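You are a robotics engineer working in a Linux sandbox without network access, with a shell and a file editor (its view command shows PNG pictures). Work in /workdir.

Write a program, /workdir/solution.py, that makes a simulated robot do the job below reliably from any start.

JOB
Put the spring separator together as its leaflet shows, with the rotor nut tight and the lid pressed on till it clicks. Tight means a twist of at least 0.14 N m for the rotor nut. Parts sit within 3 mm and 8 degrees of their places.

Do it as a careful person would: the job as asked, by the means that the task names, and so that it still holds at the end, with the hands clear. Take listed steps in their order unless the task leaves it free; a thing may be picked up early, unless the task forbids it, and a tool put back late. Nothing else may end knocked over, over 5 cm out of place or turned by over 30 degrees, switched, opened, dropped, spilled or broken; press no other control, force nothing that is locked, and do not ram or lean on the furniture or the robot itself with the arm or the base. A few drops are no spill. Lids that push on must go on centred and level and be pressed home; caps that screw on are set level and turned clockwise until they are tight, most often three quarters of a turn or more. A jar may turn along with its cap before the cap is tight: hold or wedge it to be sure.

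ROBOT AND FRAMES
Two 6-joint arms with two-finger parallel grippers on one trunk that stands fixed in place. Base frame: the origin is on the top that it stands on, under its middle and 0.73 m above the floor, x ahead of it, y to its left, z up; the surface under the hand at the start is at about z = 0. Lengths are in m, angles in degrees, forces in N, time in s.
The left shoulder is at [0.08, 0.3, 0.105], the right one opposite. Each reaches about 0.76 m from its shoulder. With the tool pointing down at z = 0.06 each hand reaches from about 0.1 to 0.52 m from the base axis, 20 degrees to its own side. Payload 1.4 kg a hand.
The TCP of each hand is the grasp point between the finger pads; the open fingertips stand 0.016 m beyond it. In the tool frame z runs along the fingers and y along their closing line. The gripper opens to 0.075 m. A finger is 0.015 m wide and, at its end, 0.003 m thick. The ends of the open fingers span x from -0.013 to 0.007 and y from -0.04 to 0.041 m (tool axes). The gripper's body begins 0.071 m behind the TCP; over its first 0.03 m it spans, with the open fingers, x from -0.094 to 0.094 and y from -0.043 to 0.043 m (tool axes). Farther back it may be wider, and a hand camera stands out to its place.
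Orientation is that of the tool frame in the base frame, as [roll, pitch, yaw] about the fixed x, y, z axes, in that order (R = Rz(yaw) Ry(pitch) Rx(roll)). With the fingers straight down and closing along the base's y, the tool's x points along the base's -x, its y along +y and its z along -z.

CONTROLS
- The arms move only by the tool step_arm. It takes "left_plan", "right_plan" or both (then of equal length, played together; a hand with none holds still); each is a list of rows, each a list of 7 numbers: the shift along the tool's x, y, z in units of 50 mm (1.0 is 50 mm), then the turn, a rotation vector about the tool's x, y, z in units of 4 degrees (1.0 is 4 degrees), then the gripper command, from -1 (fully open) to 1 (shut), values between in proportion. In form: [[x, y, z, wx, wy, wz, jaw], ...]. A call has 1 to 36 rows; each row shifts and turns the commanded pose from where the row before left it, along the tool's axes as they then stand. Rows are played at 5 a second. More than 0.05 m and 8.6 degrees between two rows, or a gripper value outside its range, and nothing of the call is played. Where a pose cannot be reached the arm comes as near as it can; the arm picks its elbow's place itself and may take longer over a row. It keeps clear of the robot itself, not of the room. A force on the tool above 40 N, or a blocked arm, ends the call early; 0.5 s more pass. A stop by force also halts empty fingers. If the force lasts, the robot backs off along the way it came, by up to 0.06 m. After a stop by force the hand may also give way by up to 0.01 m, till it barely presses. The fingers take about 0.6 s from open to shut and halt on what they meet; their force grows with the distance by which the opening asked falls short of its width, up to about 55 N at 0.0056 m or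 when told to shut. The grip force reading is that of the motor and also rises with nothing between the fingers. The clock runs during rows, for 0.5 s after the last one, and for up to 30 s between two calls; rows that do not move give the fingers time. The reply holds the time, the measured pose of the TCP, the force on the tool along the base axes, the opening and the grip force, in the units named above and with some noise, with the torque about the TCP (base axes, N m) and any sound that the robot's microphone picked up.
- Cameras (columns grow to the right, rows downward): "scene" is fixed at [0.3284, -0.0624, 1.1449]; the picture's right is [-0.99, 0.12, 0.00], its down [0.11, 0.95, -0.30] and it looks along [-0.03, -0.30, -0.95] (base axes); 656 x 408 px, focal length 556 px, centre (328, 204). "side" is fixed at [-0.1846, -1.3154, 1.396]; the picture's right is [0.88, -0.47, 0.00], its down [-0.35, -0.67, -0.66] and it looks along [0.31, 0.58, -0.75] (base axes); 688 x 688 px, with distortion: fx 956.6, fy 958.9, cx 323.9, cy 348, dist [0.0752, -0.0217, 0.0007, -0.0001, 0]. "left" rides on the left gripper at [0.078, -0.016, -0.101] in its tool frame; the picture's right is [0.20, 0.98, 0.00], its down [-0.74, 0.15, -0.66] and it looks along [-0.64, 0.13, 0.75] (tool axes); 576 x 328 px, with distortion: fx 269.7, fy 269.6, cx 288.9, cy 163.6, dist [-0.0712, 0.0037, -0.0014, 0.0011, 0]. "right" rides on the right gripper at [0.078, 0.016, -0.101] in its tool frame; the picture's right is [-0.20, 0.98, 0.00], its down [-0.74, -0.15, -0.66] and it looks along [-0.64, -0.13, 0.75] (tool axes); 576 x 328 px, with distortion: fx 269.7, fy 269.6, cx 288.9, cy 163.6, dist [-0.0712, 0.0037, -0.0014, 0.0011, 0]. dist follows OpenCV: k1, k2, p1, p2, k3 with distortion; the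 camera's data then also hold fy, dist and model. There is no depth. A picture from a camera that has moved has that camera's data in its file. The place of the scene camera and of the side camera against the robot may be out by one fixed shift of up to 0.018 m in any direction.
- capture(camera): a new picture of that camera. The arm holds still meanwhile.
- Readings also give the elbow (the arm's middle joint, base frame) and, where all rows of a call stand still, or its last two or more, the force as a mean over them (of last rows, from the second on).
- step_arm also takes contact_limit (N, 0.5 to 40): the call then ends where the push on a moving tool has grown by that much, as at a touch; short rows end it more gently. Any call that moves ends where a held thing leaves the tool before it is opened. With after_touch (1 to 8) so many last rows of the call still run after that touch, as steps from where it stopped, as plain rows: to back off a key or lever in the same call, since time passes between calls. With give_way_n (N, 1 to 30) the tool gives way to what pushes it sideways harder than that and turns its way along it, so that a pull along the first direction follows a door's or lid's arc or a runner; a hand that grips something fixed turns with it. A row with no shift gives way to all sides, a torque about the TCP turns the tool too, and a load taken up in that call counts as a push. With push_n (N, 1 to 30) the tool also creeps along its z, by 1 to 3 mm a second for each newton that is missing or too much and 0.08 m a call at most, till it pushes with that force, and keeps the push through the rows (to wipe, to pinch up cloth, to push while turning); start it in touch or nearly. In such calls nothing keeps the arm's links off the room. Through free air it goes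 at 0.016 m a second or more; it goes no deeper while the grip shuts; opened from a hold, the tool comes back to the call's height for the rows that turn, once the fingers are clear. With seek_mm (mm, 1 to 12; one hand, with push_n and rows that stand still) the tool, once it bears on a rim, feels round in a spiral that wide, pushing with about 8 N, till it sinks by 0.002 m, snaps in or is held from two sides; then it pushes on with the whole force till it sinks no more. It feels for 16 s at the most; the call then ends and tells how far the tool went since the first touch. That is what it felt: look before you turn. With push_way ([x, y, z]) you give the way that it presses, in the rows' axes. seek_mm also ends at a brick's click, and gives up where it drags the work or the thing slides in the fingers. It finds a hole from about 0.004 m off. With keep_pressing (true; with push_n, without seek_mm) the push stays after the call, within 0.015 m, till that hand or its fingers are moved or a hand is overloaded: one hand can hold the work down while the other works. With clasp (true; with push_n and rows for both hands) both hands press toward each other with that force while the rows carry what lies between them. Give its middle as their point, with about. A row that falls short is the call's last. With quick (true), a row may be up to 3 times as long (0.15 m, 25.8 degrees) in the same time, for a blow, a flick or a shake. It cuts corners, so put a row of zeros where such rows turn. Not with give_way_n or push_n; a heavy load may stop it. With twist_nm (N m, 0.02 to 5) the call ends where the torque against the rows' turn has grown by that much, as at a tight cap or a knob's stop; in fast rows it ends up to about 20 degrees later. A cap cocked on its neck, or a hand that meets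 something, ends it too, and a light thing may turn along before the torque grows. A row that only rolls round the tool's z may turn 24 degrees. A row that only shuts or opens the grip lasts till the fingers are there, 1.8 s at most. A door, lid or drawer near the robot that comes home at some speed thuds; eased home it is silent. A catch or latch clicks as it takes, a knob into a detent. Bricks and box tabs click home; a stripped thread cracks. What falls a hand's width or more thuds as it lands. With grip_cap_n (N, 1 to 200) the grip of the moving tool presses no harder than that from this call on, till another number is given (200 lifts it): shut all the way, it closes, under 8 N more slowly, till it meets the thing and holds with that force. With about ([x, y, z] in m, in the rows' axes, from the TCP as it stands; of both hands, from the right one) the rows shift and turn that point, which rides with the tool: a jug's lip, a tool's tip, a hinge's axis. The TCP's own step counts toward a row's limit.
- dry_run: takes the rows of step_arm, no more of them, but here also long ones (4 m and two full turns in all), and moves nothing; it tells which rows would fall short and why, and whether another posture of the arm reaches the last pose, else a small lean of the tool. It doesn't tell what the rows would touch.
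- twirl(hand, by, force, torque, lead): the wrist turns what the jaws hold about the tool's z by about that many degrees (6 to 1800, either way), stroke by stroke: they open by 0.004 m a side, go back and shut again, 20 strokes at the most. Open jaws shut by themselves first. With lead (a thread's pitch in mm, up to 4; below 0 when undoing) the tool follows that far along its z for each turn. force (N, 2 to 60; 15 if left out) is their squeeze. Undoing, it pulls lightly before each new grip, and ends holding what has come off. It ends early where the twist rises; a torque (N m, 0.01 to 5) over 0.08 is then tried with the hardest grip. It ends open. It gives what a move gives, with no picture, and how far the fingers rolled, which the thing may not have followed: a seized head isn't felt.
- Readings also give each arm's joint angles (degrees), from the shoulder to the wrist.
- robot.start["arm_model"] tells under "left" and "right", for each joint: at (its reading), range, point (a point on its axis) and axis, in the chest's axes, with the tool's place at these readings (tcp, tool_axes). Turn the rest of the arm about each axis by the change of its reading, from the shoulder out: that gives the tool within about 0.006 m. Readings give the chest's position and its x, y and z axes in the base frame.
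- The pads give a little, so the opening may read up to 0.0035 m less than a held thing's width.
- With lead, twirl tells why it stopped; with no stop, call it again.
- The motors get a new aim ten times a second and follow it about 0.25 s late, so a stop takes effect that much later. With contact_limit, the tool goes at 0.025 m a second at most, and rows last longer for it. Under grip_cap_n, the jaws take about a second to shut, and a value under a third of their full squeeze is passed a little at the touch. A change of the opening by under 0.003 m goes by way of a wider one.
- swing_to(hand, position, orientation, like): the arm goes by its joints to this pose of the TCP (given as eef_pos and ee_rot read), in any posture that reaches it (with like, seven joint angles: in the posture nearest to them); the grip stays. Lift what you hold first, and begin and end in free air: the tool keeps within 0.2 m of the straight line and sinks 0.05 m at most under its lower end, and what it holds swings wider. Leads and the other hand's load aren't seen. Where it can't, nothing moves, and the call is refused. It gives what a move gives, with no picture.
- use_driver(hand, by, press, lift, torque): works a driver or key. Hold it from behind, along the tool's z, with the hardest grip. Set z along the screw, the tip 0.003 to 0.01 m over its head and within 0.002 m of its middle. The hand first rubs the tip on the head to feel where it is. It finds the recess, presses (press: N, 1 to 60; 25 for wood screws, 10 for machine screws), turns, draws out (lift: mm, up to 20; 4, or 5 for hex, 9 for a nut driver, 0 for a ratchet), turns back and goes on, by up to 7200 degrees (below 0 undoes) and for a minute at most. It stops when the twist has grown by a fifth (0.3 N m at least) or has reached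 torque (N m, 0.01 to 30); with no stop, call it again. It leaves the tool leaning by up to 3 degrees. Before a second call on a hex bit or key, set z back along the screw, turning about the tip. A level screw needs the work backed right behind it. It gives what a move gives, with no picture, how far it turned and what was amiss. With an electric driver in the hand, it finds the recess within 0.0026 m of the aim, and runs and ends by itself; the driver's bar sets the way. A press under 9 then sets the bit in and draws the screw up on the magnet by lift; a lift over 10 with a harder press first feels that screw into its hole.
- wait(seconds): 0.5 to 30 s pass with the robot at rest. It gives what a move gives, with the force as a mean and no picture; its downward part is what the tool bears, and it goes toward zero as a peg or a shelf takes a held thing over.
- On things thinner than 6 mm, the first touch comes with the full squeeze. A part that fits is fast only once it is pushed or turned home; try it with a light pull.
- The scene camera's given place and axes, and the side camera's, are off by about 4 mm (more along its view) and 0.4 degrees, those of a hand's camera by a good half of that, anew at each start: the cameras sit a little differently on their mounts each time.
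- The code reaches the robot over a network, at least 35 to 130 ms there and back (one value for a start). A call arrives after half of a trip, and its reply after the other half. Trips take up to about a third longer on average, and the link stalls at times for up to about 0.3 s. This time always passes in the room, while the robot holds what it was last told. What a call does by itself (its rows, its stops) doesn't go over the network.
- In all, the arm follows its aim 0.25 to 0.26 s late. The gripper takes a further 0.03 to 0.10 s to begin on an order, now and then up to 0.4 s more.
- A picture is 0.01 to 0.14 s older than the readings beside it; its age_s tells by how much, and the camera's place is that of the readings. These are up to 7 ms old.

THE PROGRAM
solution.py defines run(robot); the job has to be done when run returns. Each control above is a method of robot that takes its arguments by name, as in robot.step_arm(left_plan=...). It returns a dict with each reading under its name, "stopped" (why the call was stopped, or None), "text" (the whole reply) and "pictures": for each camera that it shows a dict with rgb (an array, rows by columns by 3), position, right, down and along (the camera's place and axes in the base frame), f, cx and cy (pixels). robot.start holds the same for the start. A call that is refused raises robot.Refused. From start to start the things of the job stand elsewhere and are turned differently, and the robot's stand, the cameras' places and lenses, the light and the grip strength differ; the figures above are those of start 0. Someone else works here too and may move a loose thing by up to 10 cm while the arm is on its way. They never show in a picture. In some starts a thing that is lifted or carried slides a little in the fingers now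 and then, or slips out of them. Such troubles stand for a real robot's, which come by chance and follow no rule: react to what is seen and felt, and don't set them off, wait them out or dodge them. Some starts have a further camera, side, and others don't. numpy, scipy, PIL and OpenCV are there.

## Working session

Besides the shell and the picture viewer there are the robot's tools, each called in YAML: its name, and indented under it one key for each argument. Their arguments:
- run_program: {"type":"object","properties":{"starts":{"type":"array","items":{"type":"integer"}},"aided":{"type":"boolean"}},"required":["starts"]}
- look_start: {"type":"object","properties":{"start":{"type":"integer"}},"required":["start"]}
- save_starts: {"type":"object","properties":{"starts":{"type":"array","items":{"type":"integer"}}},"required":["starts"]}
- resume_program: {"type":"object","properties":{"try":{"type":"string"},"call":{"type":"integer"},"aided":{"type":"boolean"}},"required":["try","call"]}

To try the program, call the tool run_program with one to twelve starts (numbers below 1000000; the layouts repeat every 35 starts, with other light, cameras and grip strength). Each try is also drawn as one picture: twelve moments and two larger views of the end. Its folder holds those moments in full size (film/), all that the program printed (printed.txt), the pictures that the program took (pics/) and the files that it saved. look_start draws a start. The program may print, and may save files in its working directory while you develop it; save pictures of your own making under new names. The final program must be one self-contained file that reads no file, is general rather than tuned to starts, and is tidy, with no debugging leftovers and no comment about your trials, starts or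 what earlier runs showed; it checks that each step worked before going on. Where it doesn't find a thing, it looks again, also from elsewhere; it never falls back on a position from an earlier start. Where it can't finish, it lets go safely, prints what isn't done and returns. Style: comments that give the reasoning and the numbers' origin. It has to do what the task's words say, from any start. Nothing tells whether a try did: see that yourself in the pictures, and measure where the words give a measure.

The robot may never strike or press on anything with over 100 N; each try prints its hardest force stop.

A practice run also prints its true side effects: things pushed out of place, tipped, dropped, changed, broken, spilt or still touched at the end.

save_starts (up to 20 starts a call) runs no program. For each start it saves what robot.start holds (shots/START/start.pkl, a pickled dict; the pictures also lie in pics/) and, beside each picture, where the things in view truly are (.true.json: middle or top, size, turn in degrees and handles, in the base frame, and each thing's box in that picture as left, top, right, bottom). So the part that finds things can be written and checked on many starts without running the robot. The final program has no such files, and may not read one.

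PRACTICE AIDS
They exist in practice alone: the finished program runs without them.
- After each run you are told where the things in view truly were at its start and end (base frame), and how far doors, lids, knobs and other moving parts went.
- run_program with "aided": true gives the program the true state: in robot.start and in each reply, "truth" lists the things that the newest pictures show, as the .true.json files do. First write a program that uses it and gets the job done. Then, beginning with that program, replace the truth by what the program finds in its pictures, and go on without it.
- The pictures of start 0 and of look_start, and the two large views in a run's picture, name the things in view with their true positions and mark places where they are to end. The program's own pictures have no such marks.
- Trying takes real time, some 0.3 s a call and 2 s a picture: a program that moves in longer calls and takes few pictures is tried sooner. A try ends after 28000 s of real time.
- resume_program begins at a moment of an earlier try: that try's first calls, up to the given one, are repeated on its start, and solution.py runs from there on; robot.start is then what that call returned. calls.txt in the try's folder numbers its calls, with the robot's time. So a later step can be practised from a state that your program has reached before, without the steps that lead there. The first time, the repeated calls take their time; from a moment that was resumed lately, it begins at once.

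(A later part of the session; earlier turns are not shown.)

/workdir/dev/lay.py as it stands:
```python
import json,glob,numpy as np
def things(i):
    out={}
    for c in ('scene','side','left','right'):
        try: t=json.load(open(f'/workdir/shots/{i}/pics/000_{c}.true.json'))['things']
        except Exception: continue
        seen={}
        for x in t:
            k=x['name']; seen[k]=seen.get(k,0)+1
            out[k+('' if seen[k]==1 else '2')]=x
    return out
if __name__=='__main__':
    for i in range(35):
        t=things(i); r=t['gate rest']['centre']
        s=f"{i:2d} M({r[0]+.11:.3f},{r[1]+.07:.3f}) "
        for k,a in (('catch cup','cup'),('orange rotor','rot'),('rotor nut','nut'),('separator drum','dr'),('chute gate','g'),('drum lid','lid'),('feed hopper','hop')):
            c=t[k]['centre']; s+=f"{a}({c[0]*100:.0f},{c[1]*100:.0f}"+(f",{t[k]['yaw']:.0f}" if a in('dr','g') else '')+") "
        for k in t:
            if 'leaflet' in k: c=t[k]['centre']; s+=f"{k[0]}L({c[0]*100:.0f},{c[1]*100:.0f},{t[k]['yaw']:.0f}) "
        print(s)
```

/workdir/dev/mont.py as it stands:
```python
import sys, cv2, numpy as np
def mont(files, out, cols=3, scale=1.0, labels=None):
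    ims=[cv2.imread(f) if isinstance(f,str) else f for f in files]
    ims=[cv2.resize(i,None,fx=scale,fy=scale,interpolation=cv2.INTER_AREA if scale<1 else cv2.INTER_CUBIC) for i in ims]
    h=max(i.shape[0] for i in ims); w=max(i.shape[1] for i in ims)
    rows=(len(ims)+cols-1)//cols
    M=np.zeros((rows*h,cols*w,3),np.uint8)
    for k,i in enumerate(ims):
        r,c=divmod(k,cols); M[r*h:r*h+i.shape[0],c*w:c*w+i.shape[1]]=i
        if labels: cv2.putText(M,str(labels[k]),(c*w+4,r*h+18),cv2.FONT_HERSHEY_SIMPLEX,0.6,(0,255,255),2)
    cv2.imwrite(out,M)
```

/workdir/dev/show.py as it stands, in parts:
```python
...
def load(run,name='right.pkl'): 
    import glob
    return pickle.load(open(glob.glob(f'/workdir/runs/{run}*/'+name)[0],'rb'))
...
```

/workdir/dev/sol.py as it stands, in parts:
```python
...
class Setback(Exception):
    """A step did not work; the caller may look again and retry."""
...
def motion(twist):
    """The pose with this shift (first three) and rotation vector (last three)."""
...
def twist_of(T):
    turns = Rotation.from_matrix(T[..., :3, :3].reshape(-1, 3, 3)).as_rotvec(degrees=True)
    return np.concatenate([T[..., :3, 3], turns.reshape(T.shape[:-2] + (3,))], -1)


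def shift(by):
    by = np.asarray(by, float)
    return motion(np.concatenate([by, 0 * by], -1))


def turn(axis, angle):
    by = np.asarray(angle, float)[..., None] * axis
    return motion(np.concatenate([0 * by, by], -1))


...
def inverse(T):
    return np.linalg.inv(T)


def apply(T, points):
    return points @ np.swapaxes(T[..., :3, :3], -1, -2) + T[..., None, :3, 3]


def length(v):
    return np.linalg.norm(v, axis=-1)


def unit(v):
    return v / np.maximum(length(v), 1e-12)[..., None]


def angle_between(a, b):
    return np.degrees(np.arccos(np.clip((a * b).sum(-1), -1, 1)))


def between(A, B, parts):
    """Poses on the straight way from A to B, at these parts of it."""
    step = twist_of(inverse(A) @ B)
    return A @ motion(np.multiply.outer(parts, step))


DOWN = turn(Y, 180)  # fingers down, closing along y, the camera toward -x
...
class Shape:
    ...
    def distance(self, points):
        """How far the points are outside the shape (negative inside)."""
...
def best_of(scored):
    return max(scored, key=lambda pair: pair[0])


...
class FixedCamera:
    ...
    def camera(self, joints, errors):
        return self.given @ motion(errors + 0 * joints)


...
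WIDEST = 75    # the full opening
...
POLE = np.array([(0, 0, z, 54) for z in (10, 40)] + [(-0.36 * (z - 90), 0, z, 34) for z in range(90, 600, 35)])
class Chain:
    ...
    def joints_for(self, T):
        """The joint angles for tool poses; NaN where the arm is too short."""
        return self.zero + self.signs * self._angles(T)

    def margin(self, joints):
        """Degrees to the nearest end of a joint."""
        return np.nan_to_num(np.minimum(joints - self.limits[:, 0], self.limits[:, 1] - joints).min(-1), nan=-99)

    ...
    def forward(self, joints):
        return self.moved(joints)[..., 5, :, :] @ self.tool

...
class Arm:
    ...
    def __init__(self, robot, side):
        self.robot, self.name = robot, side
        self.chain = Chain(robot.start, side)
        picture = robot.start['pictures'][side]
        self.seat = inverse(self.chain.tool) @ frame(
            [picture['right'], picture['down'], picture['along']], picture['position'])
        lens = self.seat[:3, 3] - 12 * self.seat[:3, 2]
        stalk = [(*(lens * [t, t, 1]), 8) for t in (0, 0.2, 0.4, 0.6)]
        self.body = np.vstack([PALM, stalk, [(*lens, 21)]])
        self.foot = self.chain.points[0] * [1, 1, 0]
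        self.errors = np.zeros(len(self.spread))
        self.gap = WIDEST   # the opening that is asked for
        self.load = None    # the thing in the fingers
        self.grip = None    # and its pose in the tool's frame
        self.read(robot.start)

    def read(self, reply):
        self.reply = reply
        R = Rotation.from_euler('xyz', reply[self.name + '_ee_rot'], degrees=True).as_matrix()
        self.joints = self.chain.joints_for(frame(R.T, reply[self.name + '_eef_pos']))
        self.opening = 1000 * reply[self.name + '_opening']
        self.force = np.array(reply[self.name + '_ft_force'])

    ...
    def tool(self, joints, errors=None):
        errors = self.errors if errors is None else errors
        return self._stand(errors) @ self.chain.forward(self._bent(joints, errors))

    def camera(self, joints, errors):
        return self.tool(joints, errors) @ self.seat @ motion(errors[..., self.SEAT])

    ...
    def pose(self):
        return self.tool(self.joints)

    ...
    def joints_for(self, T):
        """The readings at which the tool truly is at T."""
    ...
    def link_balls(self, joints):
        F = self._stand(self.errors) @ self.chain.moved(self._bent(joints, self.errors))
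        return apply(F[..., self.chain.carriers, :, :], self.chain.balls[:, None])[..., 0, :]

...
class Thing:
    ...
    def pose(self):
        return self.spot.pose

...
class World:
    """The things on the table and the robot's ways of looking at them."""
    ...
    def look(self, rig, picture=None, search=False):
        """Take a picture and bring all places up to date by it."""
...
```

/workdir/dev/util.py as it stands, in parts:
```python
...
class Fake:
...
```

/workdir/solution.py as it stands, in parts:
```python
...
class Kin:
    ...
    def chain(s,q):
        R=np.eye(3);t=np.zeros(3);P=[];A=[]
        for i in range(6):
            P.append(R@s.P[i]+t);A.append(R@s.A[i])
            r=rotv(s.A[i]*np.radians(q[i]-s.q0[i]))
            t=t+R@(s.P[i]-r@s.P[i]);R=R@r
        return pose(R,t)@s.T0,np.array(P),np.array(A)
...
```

```bash
cd /workdir; df -h . | tail -1; ls runs/005_start5/pics | head -8; head -c 1200 runs/005_start5/calls.txt
python3 - <<'E'
s=open('src/p4_arm.py').read()
s=s.rstrip()+'''

    def play(self, path, **options):
        """Go through these joint readings, one a row; tells whether the last was reached without a stop."""
        poses = np.vstack([self.aim[None], self.chain.forward(np.reshape(path, (-1, 6)))])
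        steps = twist_of(inverse(poses[:-1]) @ poses[1:]) / [50, 50, 50, 4, 4, 4]
        rows = np.c_[steps, np.full(len(steps), 1 - 2 * self.gap / WIDEST)].tolist()
        for first in range(0, len(rows), 36):
            self.read(self.robot.step_arm(**{self.name + '_plan': rows[first:first + 36]}, **options))
            if self.reply['stopped'] or any('out of reach' in key for key in self.reply):
                self.aim = self.chain.forward(self.joints)
                return False
        self.aim = poses[-1]
        return True

    def joint_line(self, start, end, step=30):
        """Readings from `start` to `end`, so close that no row goes over `step` mm or 7 degrees."""
        poses = self.chain.forward(np.linspace(start, end, 21))
        moves = twist_of(inverse(poses[:-1]) @ poses[1:])
        count = 20 * max(length(moves[:, :3]).max() / step, length(moves[:, 3:]).max() / 7)
        return np.linspace(start, end, int(count) + 2)[1:]


'''
s=s.replace('''        self.read(robot.start)
''','''        self.read(robot.start)
        self.aim = self.chain.forward(self.joints)  # the pose that the motors are told
''')
open('src/p4_arm.py','w').write(s)
E
cat > src/p7_plan.py <<'E'
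# ---------------------------------------------------------------- getting about

ROOMY = 40  # clearances beyond this are all the same


class Planner:
    """Finds postures and ways that keep an arm clear of everything known."""

    def __init__(self, world):
        self.world = world

    def clearance(self, arm, joints, gap=None, load=None, grip=None, skip=()):
        """For each posture, the least distance of the arm, and of a load held at `grip`, from anything else."""
        hand = arm.hand(arm.gap if gap is None else gap)
        if load:
            points = apply(grip, load.shape.points[::6])
            hand = np.vstack([hand, np.c_[points, np.zeros(len(points))]])
        links, fixed = arm.link_balls(joints), arm.chain.carriers < 2
        points = np.concatenate([apply(arm.tool(joints), hand[:, :3]), links[:, ~fixed]], 1).astype(np.float32)
        radii = np.broadcast_to(np.r_[hand[:, 3], arm.chain.radii[~fixed]], points.shape[:2])
        room = np.minimum(points[..., 2] - radii + 4, ROOMY)  # the fingertips may go close to the table
        for thing in self.world.things:
            if thing in skip or thing is load:
                continue
            shape, local = thing.shape, apply(inverse(thing.pose).astype(np.float32), points)
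            padding = 8 * (thing in self.world.leaflets)  # seen only from afar
            near = np.maximum(shape.low - local, local - shape.high).max(-1) - radii - padding < room
            room[near] = np.minimum(room[near], shape.distance(local[near]) - radii[near] - padding)
        room = room.min(1)
        # The robot itself: the post, the other arm, and this arm's own foot and upper arm.
        some = (radii[0] > 0) | (np.arange(radii.shape[1]) % 8 == 0)
        balls = np.vstack([POLE] + [other.balls()[-len(other.body) - len(other.chain.radii):]
                                    for other in self.world.arms if other is not arm])
        apart = length(points[:, some, None] - balls[:, :3]) - balls[:, 3] - radii[:, some, None]
        some[len(hand):] = False
        own = length(points[:, some, None] - links[:, None, fixed]) - arm.chain.radii[fixed] - radii[:, some, None]
        return np.minimum(room, np.minimum(apart.min((1, 2)), own.min((1, 2))))

    def way(self, arm, goal):
        """The readings, row by row, of a clear way to the goal: straight if it can be, else raised or drawn in."""
        def room(joints):
            return self.clearance(arm, joints, load=arm.load, grip=arm.grip)

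        start = arm.joints
        ends = room(np.array([start, goal]))
        raised = [np.array([0, -lift, 0, 0, 0, 0]) for lift in (0, 8, 18, 32)]
        routes = [[start, start + a, goal + b, goal] for a in raised for b in raised]
        routes += [[start, start + a, np.r_[start[0], DRAWN_IN, start[5]], np.r_[goal[0], DRAWN_IN, goal[5]], goal + b, goal]
                   for a in raised[:3] for b in raised[:3]]
        routes.sort(key=lambda route: np.abs(np.diff(route, axis=0)[:, :4]).max(1).sum())
        best = (-np.inf, None)
        for route in routes:
            path = np.vstack([arm.joint_line(a, b, 15) for a, b in zip(route, route[1:])])
            # Near its ends a way can't have much more room than they have.
            tips = arm.tool(np.vstack([start, path]))[:, :3, 3]
            gone = np.cumsum(length(np.diff(tips, axis=0)))
            wanted = np.minimum(25, np.minimum(ends[0] - 3 + 0.3 * gone, ends[1] - 3 + 0.3 * (gone[-1] - gone)))
            best = best_of([best, ((room(path) - wanted).min(), route)])
            if best[0] >= 0:
                break
        if best[0] < -8:
            raise Setback('there is no clear way for the %s arm' % arm.name)
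        route = best[1]
        return np.vstack([arm.joint_line(a, b) for a, b in zip(route, route[1:])] + [goal])

    def vantages(self, arm, target, distance, least=20):
        """Postures from which the hand's camera has the target between the picture's edge and the fingertips."""
        heading = np.degrees(np.arctan2(*(target - arm.foot)[1::-1]))
        leans = motion([(0, 0, 0, aside, -out, 0) for out in (-15, 0, 15, 30, 45) for aside in (-20, 0, 20)])
        turns = turn(Z, heading) @ leans[:, None] @ turn(Z, np.arange(-120, 121, 20)) @ DOWN
        spot = apply(arm.eye, distance * unit(np.array([[0, -0.3, 1]])))[0]
        joints = arm.joints_for((shift(target) @ turns @ shift(-spot)).reshape(-1, 4, 4))
        joints = joints[arm.chain.margin(joints) > 3]
        eyes = arm.camera(joints, arm.errors)[:, :3, 3]
        joints = joints[angle_between(unit(eyes - target), Z) < 55]
        return joints[self.clearance(arm, joints, load=arm.load, grip=arm.grip) > least]


DRAWN_IN = np.array([-25, 125, 55, 90])  # shoulder, elbow and wrist with the hand high and near the arm's foot


E
cat > src/p9_debug.py <<'E'
# DEBUG
import pickle, time, traceback
np.set_printoptions(linewidth=200, suppress=True, precision=2)
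VERBOSE = True
def log(*a):
    if VERBOSE: print(*a)

class Recorder:
    def __init__(s, robot):
        s.robot, s.start, s.Refused, s.calls = robot, robot.start, robot.Refused, []
    def __getattr__(s, name):
        def call(**k):
            try:
                r = getattr(s.robot, name)(**k)
            except s.Refused as e:
                s.calls.append((name, k, str(e))); raise
            c = dict(r); c['pictures'] = {n: {**p, 'rgb': cv2.imencode('.png', p['rgb'])[1]} for n, p in r.get('pictures', {}).items()}
            s.calls.append((name, k, c))
            return r
        return call
    def save(s):
        pickle.dump((s.start, s.calls), open('rec.pkl', 'wb'))

def run(robot):
    if hasattr(robot, 'replay'): return main(robot)
    robot = Recorder(robot)
    try: main(robot)
    except Exception: print(traceback.format_exc())
    robot.save()
E
cat > dev/exp1.py <<'E'
def main(robot):
    global VERBOSE
    w=World(robot); P=Planner(w); a=w.arms[0]
    def rep(tag):
        print(tag,'t',a.reply['t'],'q-aim',a.joints-a.chain.joints_for(a.aim),'pos-aim',(a.chain.forward(a.joints)-a.aim)[:3,3],'F',a.force,a.reply['stopped'])
    print(a.tool(np.r_[0,DRAWN_IN,0]))
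    for c in w.cameras: w.look(c,robot.start['pictures'][c.name],search=True)
    VERBOSE=False
    a.play([a.joints]*3); rep('rest')
    J=P.vantages(a,w.base.middle,210,35); print(len(J))
    pick=[np.argmin(np.abs(J-a.joints).max(1))]
    for _ in range(6): pick.append(np.argmax(length((J[:,None]-J[pick])*[1,1,1,1,1,0.5]).min(1)))
    for q in sorted(J[pick],key=lambda q:q[5]):
        a.play(P.way(a,q)); rep('view'); v=w.look(a); print('   ',q,{t.name:round(float(f.merit),2) for t,f in v.fits.items() if f})
    print(a.errors)
    # free spot
    best=max(((P.clearance(a,a.joints_for(shift([x,y,46])@turn(Z,np.degrees(np.arctan2(y+300,x-60)))@DOWN)[None],20)[0]-abs(np.hypot(x-60,y+300)-330)/20,x,y) for x in range(150,400,20) for y in range(-300,50,20)))
    print(best); _,x,y=best
    T=shift([x,y,76])@turn(Z,np.degrees(np.arctan2(y+300,x-60)))@DOWN
    a.gap=20; a.play(P.way(a,a.joints_for(T))); rep('over')
    for i in range(2): a.play([a.joints_for(T)]*2); rep('rest')
    for ax in (X,Y,Z):
        for d in (1,2,3,4,5,4,3,2,1,0):
            a.play([a.joints_for(shift(d*T[:3,:3]@ax)@T)]); rep('step %s %d'%(ax,d))
    for amp in (6,3,1.5):
        q=a.joints_for(T); a.play([q+s*amp*0.2*np.array([1,1,1,2,2,2])*0.7**k for k,s in enumerate([1,1,-1,-1,1,1,-1,-1,1,1,-1,-1])]+[q]); rep('dither')
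    for z in range(70,0,-4):
        a.play([a.joints_for(shift([0,0,z-76])@T)]); rep('down %d true %.1f'%(z,a.pose[2,3]))
    a.play(a.joints_for(between(shift([0,0,-70])@T,T,np.linspace(0,1,6)))); rep('up')
    for lim in (4,8,15):
        a.play(a.joints_for(between(T,shift([0,0,-76])@T,np.linspace(0,1,30))),contact_limit=lim); rep('touch %.1f'%a.pose[2,3]); print(a.reply['text'])
        q=a.joints.copy(); a.play([q]*3); rep('rest %.1f'%a.pose[2,3])
        a.play(a.joints_for(between(a.pose,T,np.linspace(0,1,6)))); rep('up')
    a.play(a.joints_for(between(T,shift([0,0,-55])@T,np.linspace(0,1,6)))); rep('near')
    q=a.joints.copy(); a.play([q]*15,push_n=8); rep('push %.1f'%a.pose[2,3]); print(a.reply['text'])
    a.play([q]*3); rep('rest %.1f'%a.pose[2,3])
    a.play(a.joints_for(between(a.tool(q),T,np.linspace(0,1,6)))); rep('up')
E
cat > dev/build.sh <<'E'
#!/bin/bash
cd /workdir; cat src/p[0-9]*.py $1 > dev/sol.py; cp dev/sol.py solution.py
E
dev/build.sh dev/exp1.py; python3 -c "
import sys; sys.path.insert(0,'dev')
from util import *
import sol
sol.VERBOSE=False
w=World(Fake(2)); P=Planner(w); a=w.arms[0]
for c in w.cameras: w.look(c,search=True)
print(a.tool(np.r_[0,DRAWN_IN,0]),P.clearance(a,np.r_[0,DRAWN_IN,0][None]),P.clearance(a,a.joints[None]))
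t=time.time();J=P.vantages(a,w.base.middle,210,35); print(len(J),time.time()-t)
t=time.time();print(P.way(a,J[0]),time.time()-t)
"
```

```text
/dev/vda        252G  1.8G   80G   3% /
000_left.json
000_left.png
000_right.json
000_right.png
000_scene.json
000_scene.png
000_side.json
000_side.png
1 1.2 s step_arm
2 2.2 s step_arm
3 3.2 s step_arm
4 4.2 s step_arm
5 5.2 s step_arm
6 6.0 s step_arm
7 6.8 s step_arm
8 7.6 s step_arm
9 8.4 s step_arm
10 9.2 s step_arm
11 10.0 s step_arm
12 10.8 s step_arm
13 11.7 s step_arm
14 12.4 s step_arm
15 13.2 s step_arm
16 14.1 s step_arm
17 14.8 s step_arm
18 15.7 s step_arm
19 16.5 s step_arm
20 17.3 s step_arm
21 18.1 s step_arm
22 18.9 s step_arm
23 19.7 s step_arm
24 20.5 s step_arm
25 21.3 s step_arm
26 22.1 s step_arm
27 22.9 s step_arm
28 23.7 s step_arm
29 24.5 s step_arm
30 25.3 s step_arm
31 26.1 s step_arm
32 26.9 s step_arm
33 27.7 s step_arm
34 28.5 s step_arm
35 29.3 s step_arm
36 31.6 s step_arm
37 31.7 s capture
38 33.0 s step_arm
39 33.1 s capture
40 35.9 s step_arm
41 36.0 s capture
42 40.7 s step_arm
43 40.8 s capture
44 46.7 s step_arm
45 46.8 s capture
46 54.0 s step_arm
47 54.1 s capture
48 58.3 s step_arm
49 58.4 s capture
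50 59.8 s step_arm
51 59.9 s capture
52 62.8 s step_arm
53 62.9 s capture
54 67.5 s step_arm
55 67.7 s capture
56 73.8 s step_arm
57 73.9 s capture
58 81.0 s step_arm
59 81.1 s capture
60 85.4 s step_arm
61 85.5 s capture
62 86.7 s step_arm
63 86.8 s capture
64 89.6 s step_arm
65 89.7 s capture[[  -0.91   -0.      0.42  281.86]
 [  -0.      1.      0.   -299.82]
 [  -0.42    0.     -0.91  124.39]
 [   0.      0.      0.      1.  ]] [40.] [40.]
66 0.10921692848205566
[[  0.33  26.06  72.    82.93  89.7    0.24]
 [  2.32  24.75  73.41  82.76  89.73   8.99]
 [  4.3   23.43  74.82  82.59  89.75  17.75]
 [  6.29  22.11  76.24  82.42  89.77  26.5 ]
 [  8.27  20.79  77.65  82.25  89.8   35.26]
 [ 10.26  19.48  79.06  82.07  89.82  44.01]
 [ 12.24  18.16  80.47  81.9   89.84  52.77]
 [ 14.23  16.84  81.89  81.73  89.87  61.52]
 [ 16.21  15.53  83.3   81.56  89.89  70.28]
 [ 18.2   14.21  84.71  81.38  89.91  79.03]
 [ 20.18  12.89  86.12  81.21  89.94  87.79]
 [ 22.16  11.57  87.54  81.04  89.96  96.54]
 [ 24.15  10.26  88.95  80.87  89.98 105.3 ]
 [ 26.13   8.94  90.36  80.7   90.01 114.05]
 [ 26.13   8.94  90.36  80.7   90.01 114.05]
 [ 26.13   8.94  90.36  80.7   90.01 114.05]] 0.026026248931884766
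```

run_program:
  starts: [2]
  aided: true

```text
start 2: the program ran to its end; ended at 127 s after 83 calls; force stops 0; side effects: none; picture: runs/007_start2/film.png
truly, at the start (base frame, m): catch cup middle [0.431, -0.157, 0.028], turned -112.0 degrees; orange rotor middle [0.221, 0.039, 0.013], turned -125.0 degrees; separator drum middle [0.355, 0.103, 0.031], turned 101.0 degrees; chute gate middle [0.437, -0.27, 0.006], turned -15.0 degrees; feed hopper middle [0.115, -0.133, 0.023], turned 135.0 degrees; rotor nut middle [0.25, -0.267, 0.007], turned 15.0 degrees; drum lid middle [0.338, -0.307, 0.014], turned -65.0 degrees; thumb nut middle [0.383, 0.283, 0.007], turned 90.0 degrees; thumb nut middle [0.373, 0.353, 0.007], turned 90.0 degrees; press bridge middle [0.463, 0.318, 0.006], turned -86.0 degrees; palm knob middle [0.283, 0.328, 0.015], turned 90.0 degrees; gate rest middle [0.238, -0.152, 0.007], turned 0.0 degrees; brass die middle [0.243, 0.473, 0.008], turned -84.0 degrees; spring separator leaflet middle [0.632, -0.122, 0.133], turned -90.0 degrees; hand press leaflet middle [0.632, 0.488, 0.133], turned -90.0 degrees; return spring middle [0.358, 0.638, 0.025], turned 90.0 degrees
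truly, at the end (base frame, m): catch cup middle [0.431, -0.157, 0.028], turned -112.0 degrees; orange rotor middle [0.212, -0.023, 0.013], turned -126.0 degrees; separator drum middle [0.355, 0.103, 0.031], turned 101.0 degrees; chute gate middle [0.437, -0.27, 0.006], turned -15.0 degrees; feed hopper middle [0.115, -0.133, 0.023], turned 135.0 degrees; rotor nut middle [0.25, -0.267, 0.007], turned 15.0 degrees; drum lid middle [0.338, -0.307, 0.014], turned -65.0 degrees; thumb nut middle [0.383, 0.283, 0.007], turned 90.0 degrees; thumb nut middle [0.373, 0.353, 0.007], turned 90.0 degrees; press bridge middle [0.463, 0.318, 0.006], turned -86.0 degrees; palm knob middle [0.283, 0.328, 0.015], turned 90.0 degrees; gate rest middle [0.238, -0.152, 0.007], turned 0.0 degrees; brass die middle [0.243, 0.473, 0.008], turned -84.0 degrees; hand press leaflet middle [0.632, 0.488, 0.133], turned -90.0 degrees; return spring middle [0.358, 0.638, 0.025], turned 90.0 degrees; press ram middle [0.448, 0.673, 0.045], turned -95.0 degrees
im [ 0.2  0.3 -0.3] F [-1.  -1.9  0. ] None
up t 109.0 q-aim [ 0.07  0.79  0.29 -0.78  0.03  0.13] pos-aim [ 0.1   1.56 -6.05] F [-0.3 -1.6 -0.2] None
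touch 15.5 t 115.7 q-aim [ 0.01 -1.4  -1.63  2.58 -0.12 -0.13] pos-aim [-0.1   0.71 15.33] F [ 1.7  5.1 10.3] None
t: 115.7
left_eef_pos: [0.3972, 0.2965, 0.1266]
left_ee_rot: [-179.7, -1.4, 179.9]
left_ft_force: [0.5, 0.6, -0.3]
left_ft_torque: [-0.01, 0.01, 0.01]
left_opening: 0.0749
left_gripper_force: 0.1
left_joint angles: [0.4, 26.0, 0.0, 72.4, 83.0, 89.7, 0.3]
left_elbow: [0.1959, 0.2991, 0.3418]
right_eef_pos: [0.1645, 0.0129, 0.0216]
right_ee_rot: [179.4, -3.7, -103.3]
right_ft_force: [1.7, 5.1, 10.3]
right_ft_torque: [0.01, 0.08, 0.0]
right_opening: 0.0201
right_gripper_force: 0.2
right_joint angles: [72.0, 29.3, 0.0, 92.2, 62.2, 89.7, -4.6]
right_elbow: [0.106, -0.158, 0.335]
right joints allow a turn about the tool's z of: [130.0, -110.0]
chest position: [0.0001, 0.0002, 0.1049]
chest axes: [[1.0, 0.0, 0.0], [0.0, 1.0, 0.0], [0.0, 0.0, 1.0]]
rest 15.8 t 116.9 q-aim [-0.15 -0.05  0.    0.06 -0.08 -0.25] pos-aim [ 0.7 -0.4  0.3] F [-1.1  0.   1.6] None
up t 118.7 q-aim [ 0.02  0.15  0.94 -0.77 -0.13 -0.32] pos-aim [-0.6  -1.04 -4.75] F [-0.2 -0.7 -2. ] None
near t 120.5 q-aim [-0.22  0.07 -0.02 -0.21 -0.18 -0.37] pos-aim [ 1.27  0.5  -0.56] F [-1.8 -2.1  1.6] None
push 15.7 t 124.1 q-aim [ 0.07 -0.25  1.43 -1.87 -0.06  0.06] pos-aim [-0.5  0.5 -5.1] F [0.2 4.2 9.2] None
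t: 124.1
left_eef_pos: [0.3972, 0.2965, 0.1266]
left_ee_rot: [-179.7, -1.4, 179.9]
left_ft_force: [0.3, -0.3, 0.5]
left_mean force: [-0.06, 0.01, 0.11]
left_ft_torque: [-0.03, -0.01, 0.02]
left_opening: 0.0749
left_gripper_force: 0.0
left_joint angles: [0.4, 26.0, 0.0, 72.4, 83.0, 89.7, 0.3]
left_elbow: [0.1959, 0.2991, 0.3418]
right_eef_pos: [0.1655, 0.0128, 0.0216]
right_ee_rot: [179.3, -3.3, -103.3]
right_ft_force: [0.2, 4.2, 9.2]
right_mean force: [0.33, 3.69, 8.5]
right_ft_torque: [-0.03, -0.08, 0.01]
right_opening: 0.0201
right_gripper_force: 0.1
right_joint angles: [71.8, 29.0, 0.0, 92.6, 61.8, 89.6, -4.9]
right_elbow: [0.1061, -0.1601, 0.3359]
right joints allow a turn about the tool's z of: [130.0, -110.0]
chest position: [0.0001, 0.0002, 0.1049]
chest axes: [[1.0, 0.0, 0.0], [0.0, 1.0, 0.0], [0.0, 0.0, 1.0]]
rest 15.7 t 125.3 q-aim [ 0.07 -0.25  1.43 -1.87 -0.06  0.06] pos-aim [-0.5  0.5 -5.1] F [0.  3.3 8.9] None
up t 127.1 q-aim [-0.21  0.49  4.83 -4.98 -0.23 -0.35] pos-aim [ -0.    -2.64 -23.85] F [-2.3 -4.1 -3.4] None
```

```bash
cd /workdir; grep -v -E '^(left_|right_|chest|t:|right joints)' runs/007_start2/printed.txt | cut -c1-170
```

```text
[[  -0.91   -0.      0.42  281.86]
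 [  -0.      1.      0.   -299.82]
 [  -0.42    0.     -0.91  124.39]
 [   0.      0.      0.      1.  ]]
search scene leaflet [0.64 0.63 0.47 0.47 0.4  0.3  0.3  0.21 0.2 ] [ 522. -125.   -0.]
search scene leaflet [0.43 0.43 0.29] [534. 479.  -0.]
search scene base [0.6] [337. -87.   0.]
search scene drum [0.68 0.16] [353.  70.  -0.]
search scene lid [0.8  0.21] [ 326. -308.   -0.]
search scene catch cup [0.63] [ 420. -160.    0.]
search scene rotor [0.7  0.24] [212.  39.  -0.]
search scene hopper [0.68] [ 107. -132.    0.]
search scene gate rest [0.55] [ 228. -152.    0.]
search scene chute gate [0.62 0.28 0.2 ] [ 410. -267.    6.]
search scene rotor nut [0.69 0.27 0.18 0.12] [ 240. -269.    0.]
track side base share 0.46 merit 0.49 chi 2.0
track side catch cup share 1.00 merit 0.58 chi 4.7
track side rotor share 1.00 merit 0.55 chi 1.9
track side rotor nut share 1.00 merit 0.50 chi 1.1
track side drum share 1.00 merit 0.64 chi 1.9
track side chute gate share 1.00 merit 0.45 chi 0.9
track side lid share 1.00 merit 0.59 chi 1.7
track side hopper share 1.00 merit 0.57 chi 2.1
rest t 7.1 q-aim [ 0.03  0.   -0.   -0.   -0.    0.03] pos-aim [-0.   0.2  0. ] F [ 0.2 -0.1  0. ] None
66
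view t 12.5 q-aim [-0.39  0.32 -0.05 -0.07  0.37 -0.06] pos-aim [ 2.03 -2.79 -1.65] F [1.6 0.4 0.6] None
    [  22.54   12.8    86.49   84.16   70.3  -110.15] {'base': 0.48, 'gate rest': 0.43, 'catch cup': 0.77, 'rotor': 0.5, 'drum': 0.4, 'hopper': 0.6}
view t 15.3 q-aim [ 0.14 -0.18 -0.04  0.2   0.05 -0.05] pos-aim [-0.83  0.32  0.67] F [1.5 0.4 0.3] None
    [  17.75  -23.5   129.58   47.95   64.06 -108.25] {'base': 0.55, 'gate rest': 0.48, 'rotor': 0.52, 'drum': 0.44, 'hopper': 0.61}
view t 18.6 q-aim [ 0.19 -0.24 -0.35 -0.08 -0.13 -0.26] pos-aim [-0.12  2.51  2.8 ] F [ 0.3 -2.   0.5] None
    [ 69.09 -27.11 148.48  29.25 131.48 -94.34] {'base': 0.45, 'gate rest': 0.48, 'rotor': 0.59, 'rotor nut': 0.61, 'drum': 0.65}
view t 24.6 q-aim [ 0.33  0.01  0.16 -0.2   0.4  -0.21] pos-aim [-0.17  0.45 -1.19] F [-0.7  0.3 -1.3] None
    [ 15.74   5.91  97.3   67.5   66.69 -14.42] {'base': 0.58, 'catch cup': 0.74, 'drum': 0.56, 'chute gate': 0.64, 'lid': 0.6}
view t 28.3 q-aim [ 0.    0.08 -0.32  0.4   0.4  -0.27] pos-aim [ 0.48 -0.89  0.06] F [ 0.2  0.7 -0.3] None
    [ -1.37 -22.88 140.31  30.57  50.35  38.36] {'base': 0.53, 'gate rest': 0.53, 'catch cup': 0.66, 'rotor nut': 0.42, 'lid': 0.69}
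view t 31.7 q-aim [ 0.07  0.1  -0.05 -0.23 -0.21  0.19] pos-aim [0.33 1.01 0.86] F [1.6 0.  0.6] None
    [ 18.52 -44.52 152.01  28.32  80.46 110.32] {'base': 0.53, 'gate rest': 0.5, 'catch cup': 0.72, 'chute gate': 0.41, 'lid': 0.63, 'hopper': 0.57}
view t 34.7 q-aim [-0.13  0.01 -0.09  0.26 -0.08 -0.14] pos-aim [-0.47 -0.73  0.31] F [-2.1 -1.3 -1. ] None
    [ 26.13   8.94  90.36  80.7   90.01 114.05] {'base': 0.56, 'gate rest': 0.49, 'catch cup': 0.76, 'rotor nut': 0.47, 'lid': 0.61, 'hopper': 0.62}
[-15.88 -10.29   1.77  -0.32  -0.64   0.     0.16  -0.16   0.85  -5.    -0.54   2.42   0.     0.05  -0.08   0.39   0.4    0.06   1.43  -0.83  -4.31   0.05   0.11  -0.04]
(np.float64(33.88095028987213), 150, 20)
over t 42.3 q-aim [-0.11  0.15 -0.23  0.09  0.02 -0.05] pos-aim [0.9  0.36 0.05] F [-3.3 -6.9 -2.5] None
rest t 43.3 q-aim [-0.08  0.09 -0.2  -0.    0.11 -0.02] pos-aim [1.   0.56 0.15] F [ 0.2 -0.3  1.2] None
rest t 44.5 q-aim [-0.08  0.1  -0.18 -0.02  0.11 -0.02] pos-aim [1.   0.56 0.05] F [-0.6 -0.5 -0.1] None
step [1. 0. 0.] 1 t 45.3 q-aim [-0.11  0.29 -0.35  0.06  0.02 -0.05] pos-aim [ 1.07  0.92 -0.34] F [-0.6  1.3  0.6] None
step [1. 0. 0.] 2 t 46.1 q-aim [-0.12  0.42 -0.13  0.11  0.06 -0.06] pos-aim [ 0.84 -0.32 -1.73] F [0.7 2.3 0.7] None
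step [1. 0. 0.] 3 t 46.9 q-aim [-0.22  0.3  -0.09  0.09  0.06 -0.16] pos-aim [ 1.42 -0.56 -1.21] F [ 0.5  1.9 -0.2] None
step [1. 0. 0.] 4 t 47.7 q-aim [-0.14  0.35 -0.14  0.09  0.05 -0.08] pos-aim [ 0.99 -0.21 -1.3 ] F [0.4 1.1 0.5] None
step [1. 0. 0.] 5 t 48.5 q-aim [-0.14  0.31 -0.09  0.07  0.05 -0.08] pos-aim [ 0.97 -0.35 -1.28] F [0.5 1.5 0.9] None
step [1. 0. 0.] 4 t 49.4 q-aim [-0.12  0.09  0.21 -0.01  0.05 -0.06] pos-aim [ 0.49 -1.21 -1.2 ] F [ 0.3 -0.6 -1.4] None
step [1. 0. 0.] 3 t 50.2 q-aim [-0.15 -0.13  0.47 -0.14  0.04 -0.09] pos-aim [ 0.52 -1.76 -1.01] F [-0.2 -1.6 -1.2] None
step [1. 0. 0.] 2 t 51.0 q-aim [-0.13 -0.27  0.47 -0.19  0.02 -0.07] pos-aim [ 0.44 -1.42 -0.33] F [-1.3 -2.5 -0.8] None
step [1. 0. 0.] 1 t 51.8 q-aim [-0.08 -0.13  0.29 -0.16  0.03 -0.12] pos-aim [ 0.37 -0.78 -0.44] F [-0.7 -4.  -1.2] None
step [1. 0. 0.] 0 t 52.6 q-aim [-0.22 -0.05  0.06 -0.11  0.12 -0.16] pos-aim [ 1.7  -0.34 -0.05] F [-3.  -4.3 -0.4] None
step [0. 1. 0.] 1 t 53.5 q-aim [-0.1  -0.16  0.2  -0.13  0.01 -0.15] pos-aim [ 0.61 -0.5   0.04] F [-1.2 -5.3 -1.8] None
step [0. 1. 0.] 2 t 54.3 q-aim [-0.36 -0.09  0.09 -0.08  0.02 -0.41] pos-aim [ 2.33 -0.76  0.13] F [-0.3 -0.9 -0.5] None
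step [0. 1. 0.] 3 t 55.1 q-aim [-0.31 -0.09  0.03 -0.04  0.09 -0.25] pos-aim [ 2.14 -0.63  0.31] F [ 0.5  0.4 -0.6] None
step [0. 1. 0.] 4 t 55.9 q-aim [-0.24 -0.09  0.01 -0.02  0.09 -0.28] pos-aim [ 1.76 -0.49  0.4 ] F [-0.5 -1.  -1. ] None
step [0. 1. 0.] 5 t 56.8 q-aim [-0.18 -0.14 -0.02  0.07  0.07 -0.22] pos-aim [ 1.27 -0.55  0.89] F [-1.1 -1.5 -0.5] None
step [0. 1. 0.] 4 t 57.6 q-aim [-0.07  0.08 -0.39  0.22  0.07 -0.02] pos-aim [0.86 0.61 1.1 ] F [-0.4 -2.2 -1.3] None
step [0. 1. 0.] 3 t 58.4 q-aim [-0.04 -0.02 -0.31  0.14  0.07  0.02] pos-aim [0.64 0.67 1.31] F [ 0.  -0.2 -0.4] None
step [0. 1. 0.] 2 t 59.2 q-aim [ 0.07 -0.01 -0.31  0.12  0.07  0.12] pos-aim [0.03 0.94 1.23] F [-0.2 -0.3  0.1] None
step [0. 1. 0.] 1 t 60.0 q-aim [ 0.06  0.01 -0.34  0.13  0.08  0.12] pos-aim [0.11 1.   1.24] F [-1.1 -0.8  0.3] None
step [0. 1. 0.] 0 t 60.8 q-aim [-0.01  0.02 -0.34  0.22  0.01  0.05] pos-aim [0.2  0.56 1.25] F [ 0.  -2.  -0.7] None
step [0. 0. 1.] 1 t 61.6 q-aim [-0.13 -0.   -0.14  0.15  0.02 -0.07] pos-aim [ 0.8  -0.26  0.65] F [0.6 2.1 0.1] None
step [0. 0. 1.] 2 t 62.4 q-aim [ 0.07 -0.06 -0.17  0.14  0.01  0.02] pos-aim [-0.29  0.33  1.05] F [-1.6 -5.3 -0.9] None
step [0. 0. 1.] 3 t 63.2 q-aim [-0.08 -0.04 -0.37  0.31  0.01 -0.02] pos-aim [0.62 0.21 1.75] F [0.5 0.7 0.3] None
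step [0. 0. 1.] 4 t 64.0 q-aim [-0.03 -0.09 -0.51  0.41 -0.    0.03] pos-aim [0.32 0.59 2.65] F [0.5 0.4 0.1] None
step [0. 0. 1.] 5 t 64.8 q-aim [-0.02 -0.09 -0.17  0.17  0.01  0.04] pos-aim [0.13 0.08 1.25] F [-1.   1.1  0.2] None
step [0. 0. 1.] 4 t 65.7 q-aim [-0.07 -0.07  0.02 -0.04  0.01 -0.01] pos-aim [ 0.42 -0.01  0.25] F [-0.5 -0.2  0.1] None
step [0. 0. 1.] 3 t 66.5 q-aim [-0.07 -0.01  0.17 -0.15  0.02 -0.02] pos-aim [ 0.42 -0.29 -0.65] F [-0.5 -0.4  0.1] None
step [0. 0. 1.] 2 t 67.3 q-aim [-0.01  0.08  0.01  0.01  0.02  0.05] pos-aim [ 0.01 -0.17 -0.45] F [-0.8 -1.5 -1.3] None
step [0. 0. 1.] 1 t 68.1 q-aim [-0.05  0.16 -0.08 -0.07  0.02  0.01] pos-aim [ 0.5   0.44 -0.65] F [-1.2 -2.2 -0.8] None
step [0. 0. 1.] 0 t 68.9 q-aim [-0.08  0.09  0.11 -0.19  0.02 -0.02] pos-aim [ 0.6   0.06 -1.05] F [-1.6 -0.9 -1.4] None
dither t 72.1 q-aim [-0.09  0.19  0.01  0.02 -0.16 -0.13] pos-aim [ 0.1  -0.24 -1.05] F [-1.  -6.1 -2.3] None
dither t 75.3 q-aim [ 0.03  0.05  0.35 -0.28 -0.17 -0.11] pos-aim [-0.7  -0.24 -1.75] F [-0.6  0.5 -1.5] None
dither t 78.7 q-aim [ 0.01  0.24 -0.2   0.07  0.04 -0.13] pos-aim [ 0.3   0.46 -0.55] F [-0.6 -0.7  0.2] None
down 70 true 70.4 t 79.5 q-aim [-0.02  0.02 -0.07  0.27  0.05 -0.16] pos-aim [ 0.14 -0.84  0.45] F [0.1 1.7 1. ] None
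down 66 true 68.1 t 80.6 q-aim [ 0.01 -0.08 -0.4   0.29  0.01 -0.13] pos-aim [0.26 0.69 2.05] F [0.4 0.1 0. ] None
down 62 true 64.3 t 81.4 q-aim [-0.03  0.11 -0.7   0.5   0.02 -0.17] pos-aim [0.69 1.02 2.24] F [0. 0. 1.] None
down 58 true 60.3 t 82.2 q-aim [-0.02  0.1  -0.69  0.5   0.01 -0.06] pos-aim [0.52 1.06 2.24] F [-0.1  0.2  0.6] None
down 54 true 55.5 t 83.0 q-aim [-0.04  0.16 -0.62  0.27  0.   -0.08] pos-aim [0.85 1.59 1.44] F [-0.1  0.3  1.2] None
down 50 true 51.0 t 83.8 q-aim [ 0.11  0.1  -0.39  0.2   0.01 -0.04] pos-aim [-0.23  1.12  0.94] F [-0.3 -5.3  0.8] None
down 46 true 47.3 t 84.6 q-aim [-0.07  0.01 -0.35  0.15  0.01 -0.21] pos-aim [0.9  0.85 1.24] F [1.2 4.7 1.6] None
down 42 true 43.1 t 85.4 q-aim [ 0.03  0.41 -0.91  0.31  0.   -0.11] pos-aim [0.83 2.78 1.04] F [0.8 2.8 1.1] None
down 38 true 38.8 t 86.2 q-aim [ 0.08  0.46 -0.91  0.37  0.02 -0.16] pos-aim [0.55 2.61 0.84] F [2. 6. 1.] None
down 34 true 35.2 t 87.1 q-aim [-0.03  0.26 -0.68  0.44  0.02 -0.17] pos-aim [0.78 1.24 1.24] F [ 0.5 -1.2  0.2] None
down 30 true 32.2 t 87.9 q-aim [ 0.01  0.23 -0.9   0.49  0.   -0.13] pos-aim [0.81 2.26 2.14] F [-0.7  0.   0.5] None
down 26 true 27.0 t 88.7 q-aim [-0.05  0.35 -0.79  0.37  0.01 -0.09] pos-aim [1.03 1.99 1.04] F [-0.3  0.9 -0.1] None
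down 22 true 24.3 t 89.5 q-aim [-0.05  0.28 -0.99  0.55  0.01 -0.19] pos-aim [1.26 2.42 2.24] F [0.1 0.9 0.5] None
down 18 true 20.9 t 90.3 q-aim [-0.08  0.05 -0.79  0.57  0.01 -0.22] pos-aim [1.19 1.55 2.84] F [0.9 2.7 1. ] None
down 14 true 15.8 t 91.1 q-aim [-0.16 -0.02 -0.42  0.28  0.01 -0.3 ] pos-aim [1.51 0.77 1.74] F [-0.3  0.9  1.5] None
down 10 true 15.7 t 91.9 q-aim [-0.09 -0.3  -0.93  1.06  0.01 -0.23] pos-aim [1.04 0.9  5.64] F [0.6 2.5 4.1] None
down 6 true 15.5 t 92.7 q-aim [-0.09 -0.54 -1.46  1.84  0.01 -0.23] pos-aim [1.06 1.03 9.43] F [-0.5 -1.6  5.8] None
down 2 true 15.5 t 93.5 q-aim [ 0.02 -0.91 -1.88  2.53 -0.   -0.22] pos-aim [ 0.49  1.35 13.43] F [ 0.5 -0.1  7.3] None
up t 95.3 q-aim [-0.05  1.07 -0.85  0.29 -0.02 -0.28] pos-aim [ 1.1   1.96 -2.65] F [-3.  -7.4 -2.6] None
touch 73.0 t 96.5 q-aim [ 0.  0. -0.  0.  0.  0.] pos-aim [0. 0. 0.] F [0.5 1.8 0.4] stopped in row 3 (right hand): the force on the tool changed by as much as was asked;
stopped in row 3 (right hand): the force on the tool changed by as much as was asked; the commanded pose now lies on the row's line, as far along as the tool got
rest 73.0 t 97.7 q-aim [ 0.  0. -0.  0.  0.  0.] pos-aim [0. 0. 0.] F [0.1 1.1 0.8] None
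up t 99.5 q-aim [ 0.05 -0.25  0.42 -0.18  0.09  0.41] pos-aim [-0.7  -0.94 -0.25] F [ 2.4  7.5 -0.1] None
touch 16.8 t 106.1 q-aim [-0.  0. -0.  0.  0. -0.] pos-aim [0. 0. 0.] F [-0.1  0.4 -0.2] stopped in row 30 (right hand): the force on the tool changed by as much as was a
stopped in row 30 (right hand): the force on the tool changed by as much as was asked; the commanded pose now lies on the row's line, as far along as the tool got
rest 16.5 t 107.3 q-aim [-0.01  0.19 -0.19  0.1   0.01 -0.01] pos-aim [ 0.2  0.3 -0.3] F [-1.  -1.9  0. ] None
up t 109.0 q-aim [ 0.07  0.79  0.29 -0.78  0.03  0.13] pos-aim [ 0.1   1.56 -6.05] F [-0.3 -1.6 -0.2] None
touch 15.5 t 115.7 q-aim [ 0.01 -1.4  -1.63  2.58 -0.12 -0.13] pos-aim [-0.1   0.71 15.33] F [ 1.7  5.1 10.3] None
rest 15.8 t 116.9 q-aim [-0.15 -0.05  0.    0.06 -0.08 -0.25] pos-aim [ 0.7 -0.4  0.3] F [-1.1  0.   1.6] None
up t 118.7 q-aim [ 0.02  0.15  0.94 -0.77 -0.13 -0.32] pos-aim [-0.6  -1.04 -4.75] F [-0.2 -0.7 -2. ] None
near t 120.5 q-aim [-0.22  0.07 -0.02 -0.21 -0.18 -0.37] pos-aim [ 1.27  0.5  -0.56] F [-1.8 -2.1  1.6] None
push 15.7 t 124.1 q-aim [ 0.07 -0.25  1.43 -1.87 -0.06  0.06] pos-aim [-0.5  0.5 -5.1] F [0.2 4.2 9.2] None
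rest 15.7 t 125.3 q-aim [ 0.07 -0.25  1.43 -1.87 -0.06  0.06] pos-aim [-0.5  0.5 -5.1] F [0.  3.3 8.9] None
up t 127.1 q-aim [-0.21  0.49  4.83 -4.98 -0.23 -0.35] pos-aim [ -0.    -2.64 -23.85] F [-2.3 -4.1 -3.4] None
```

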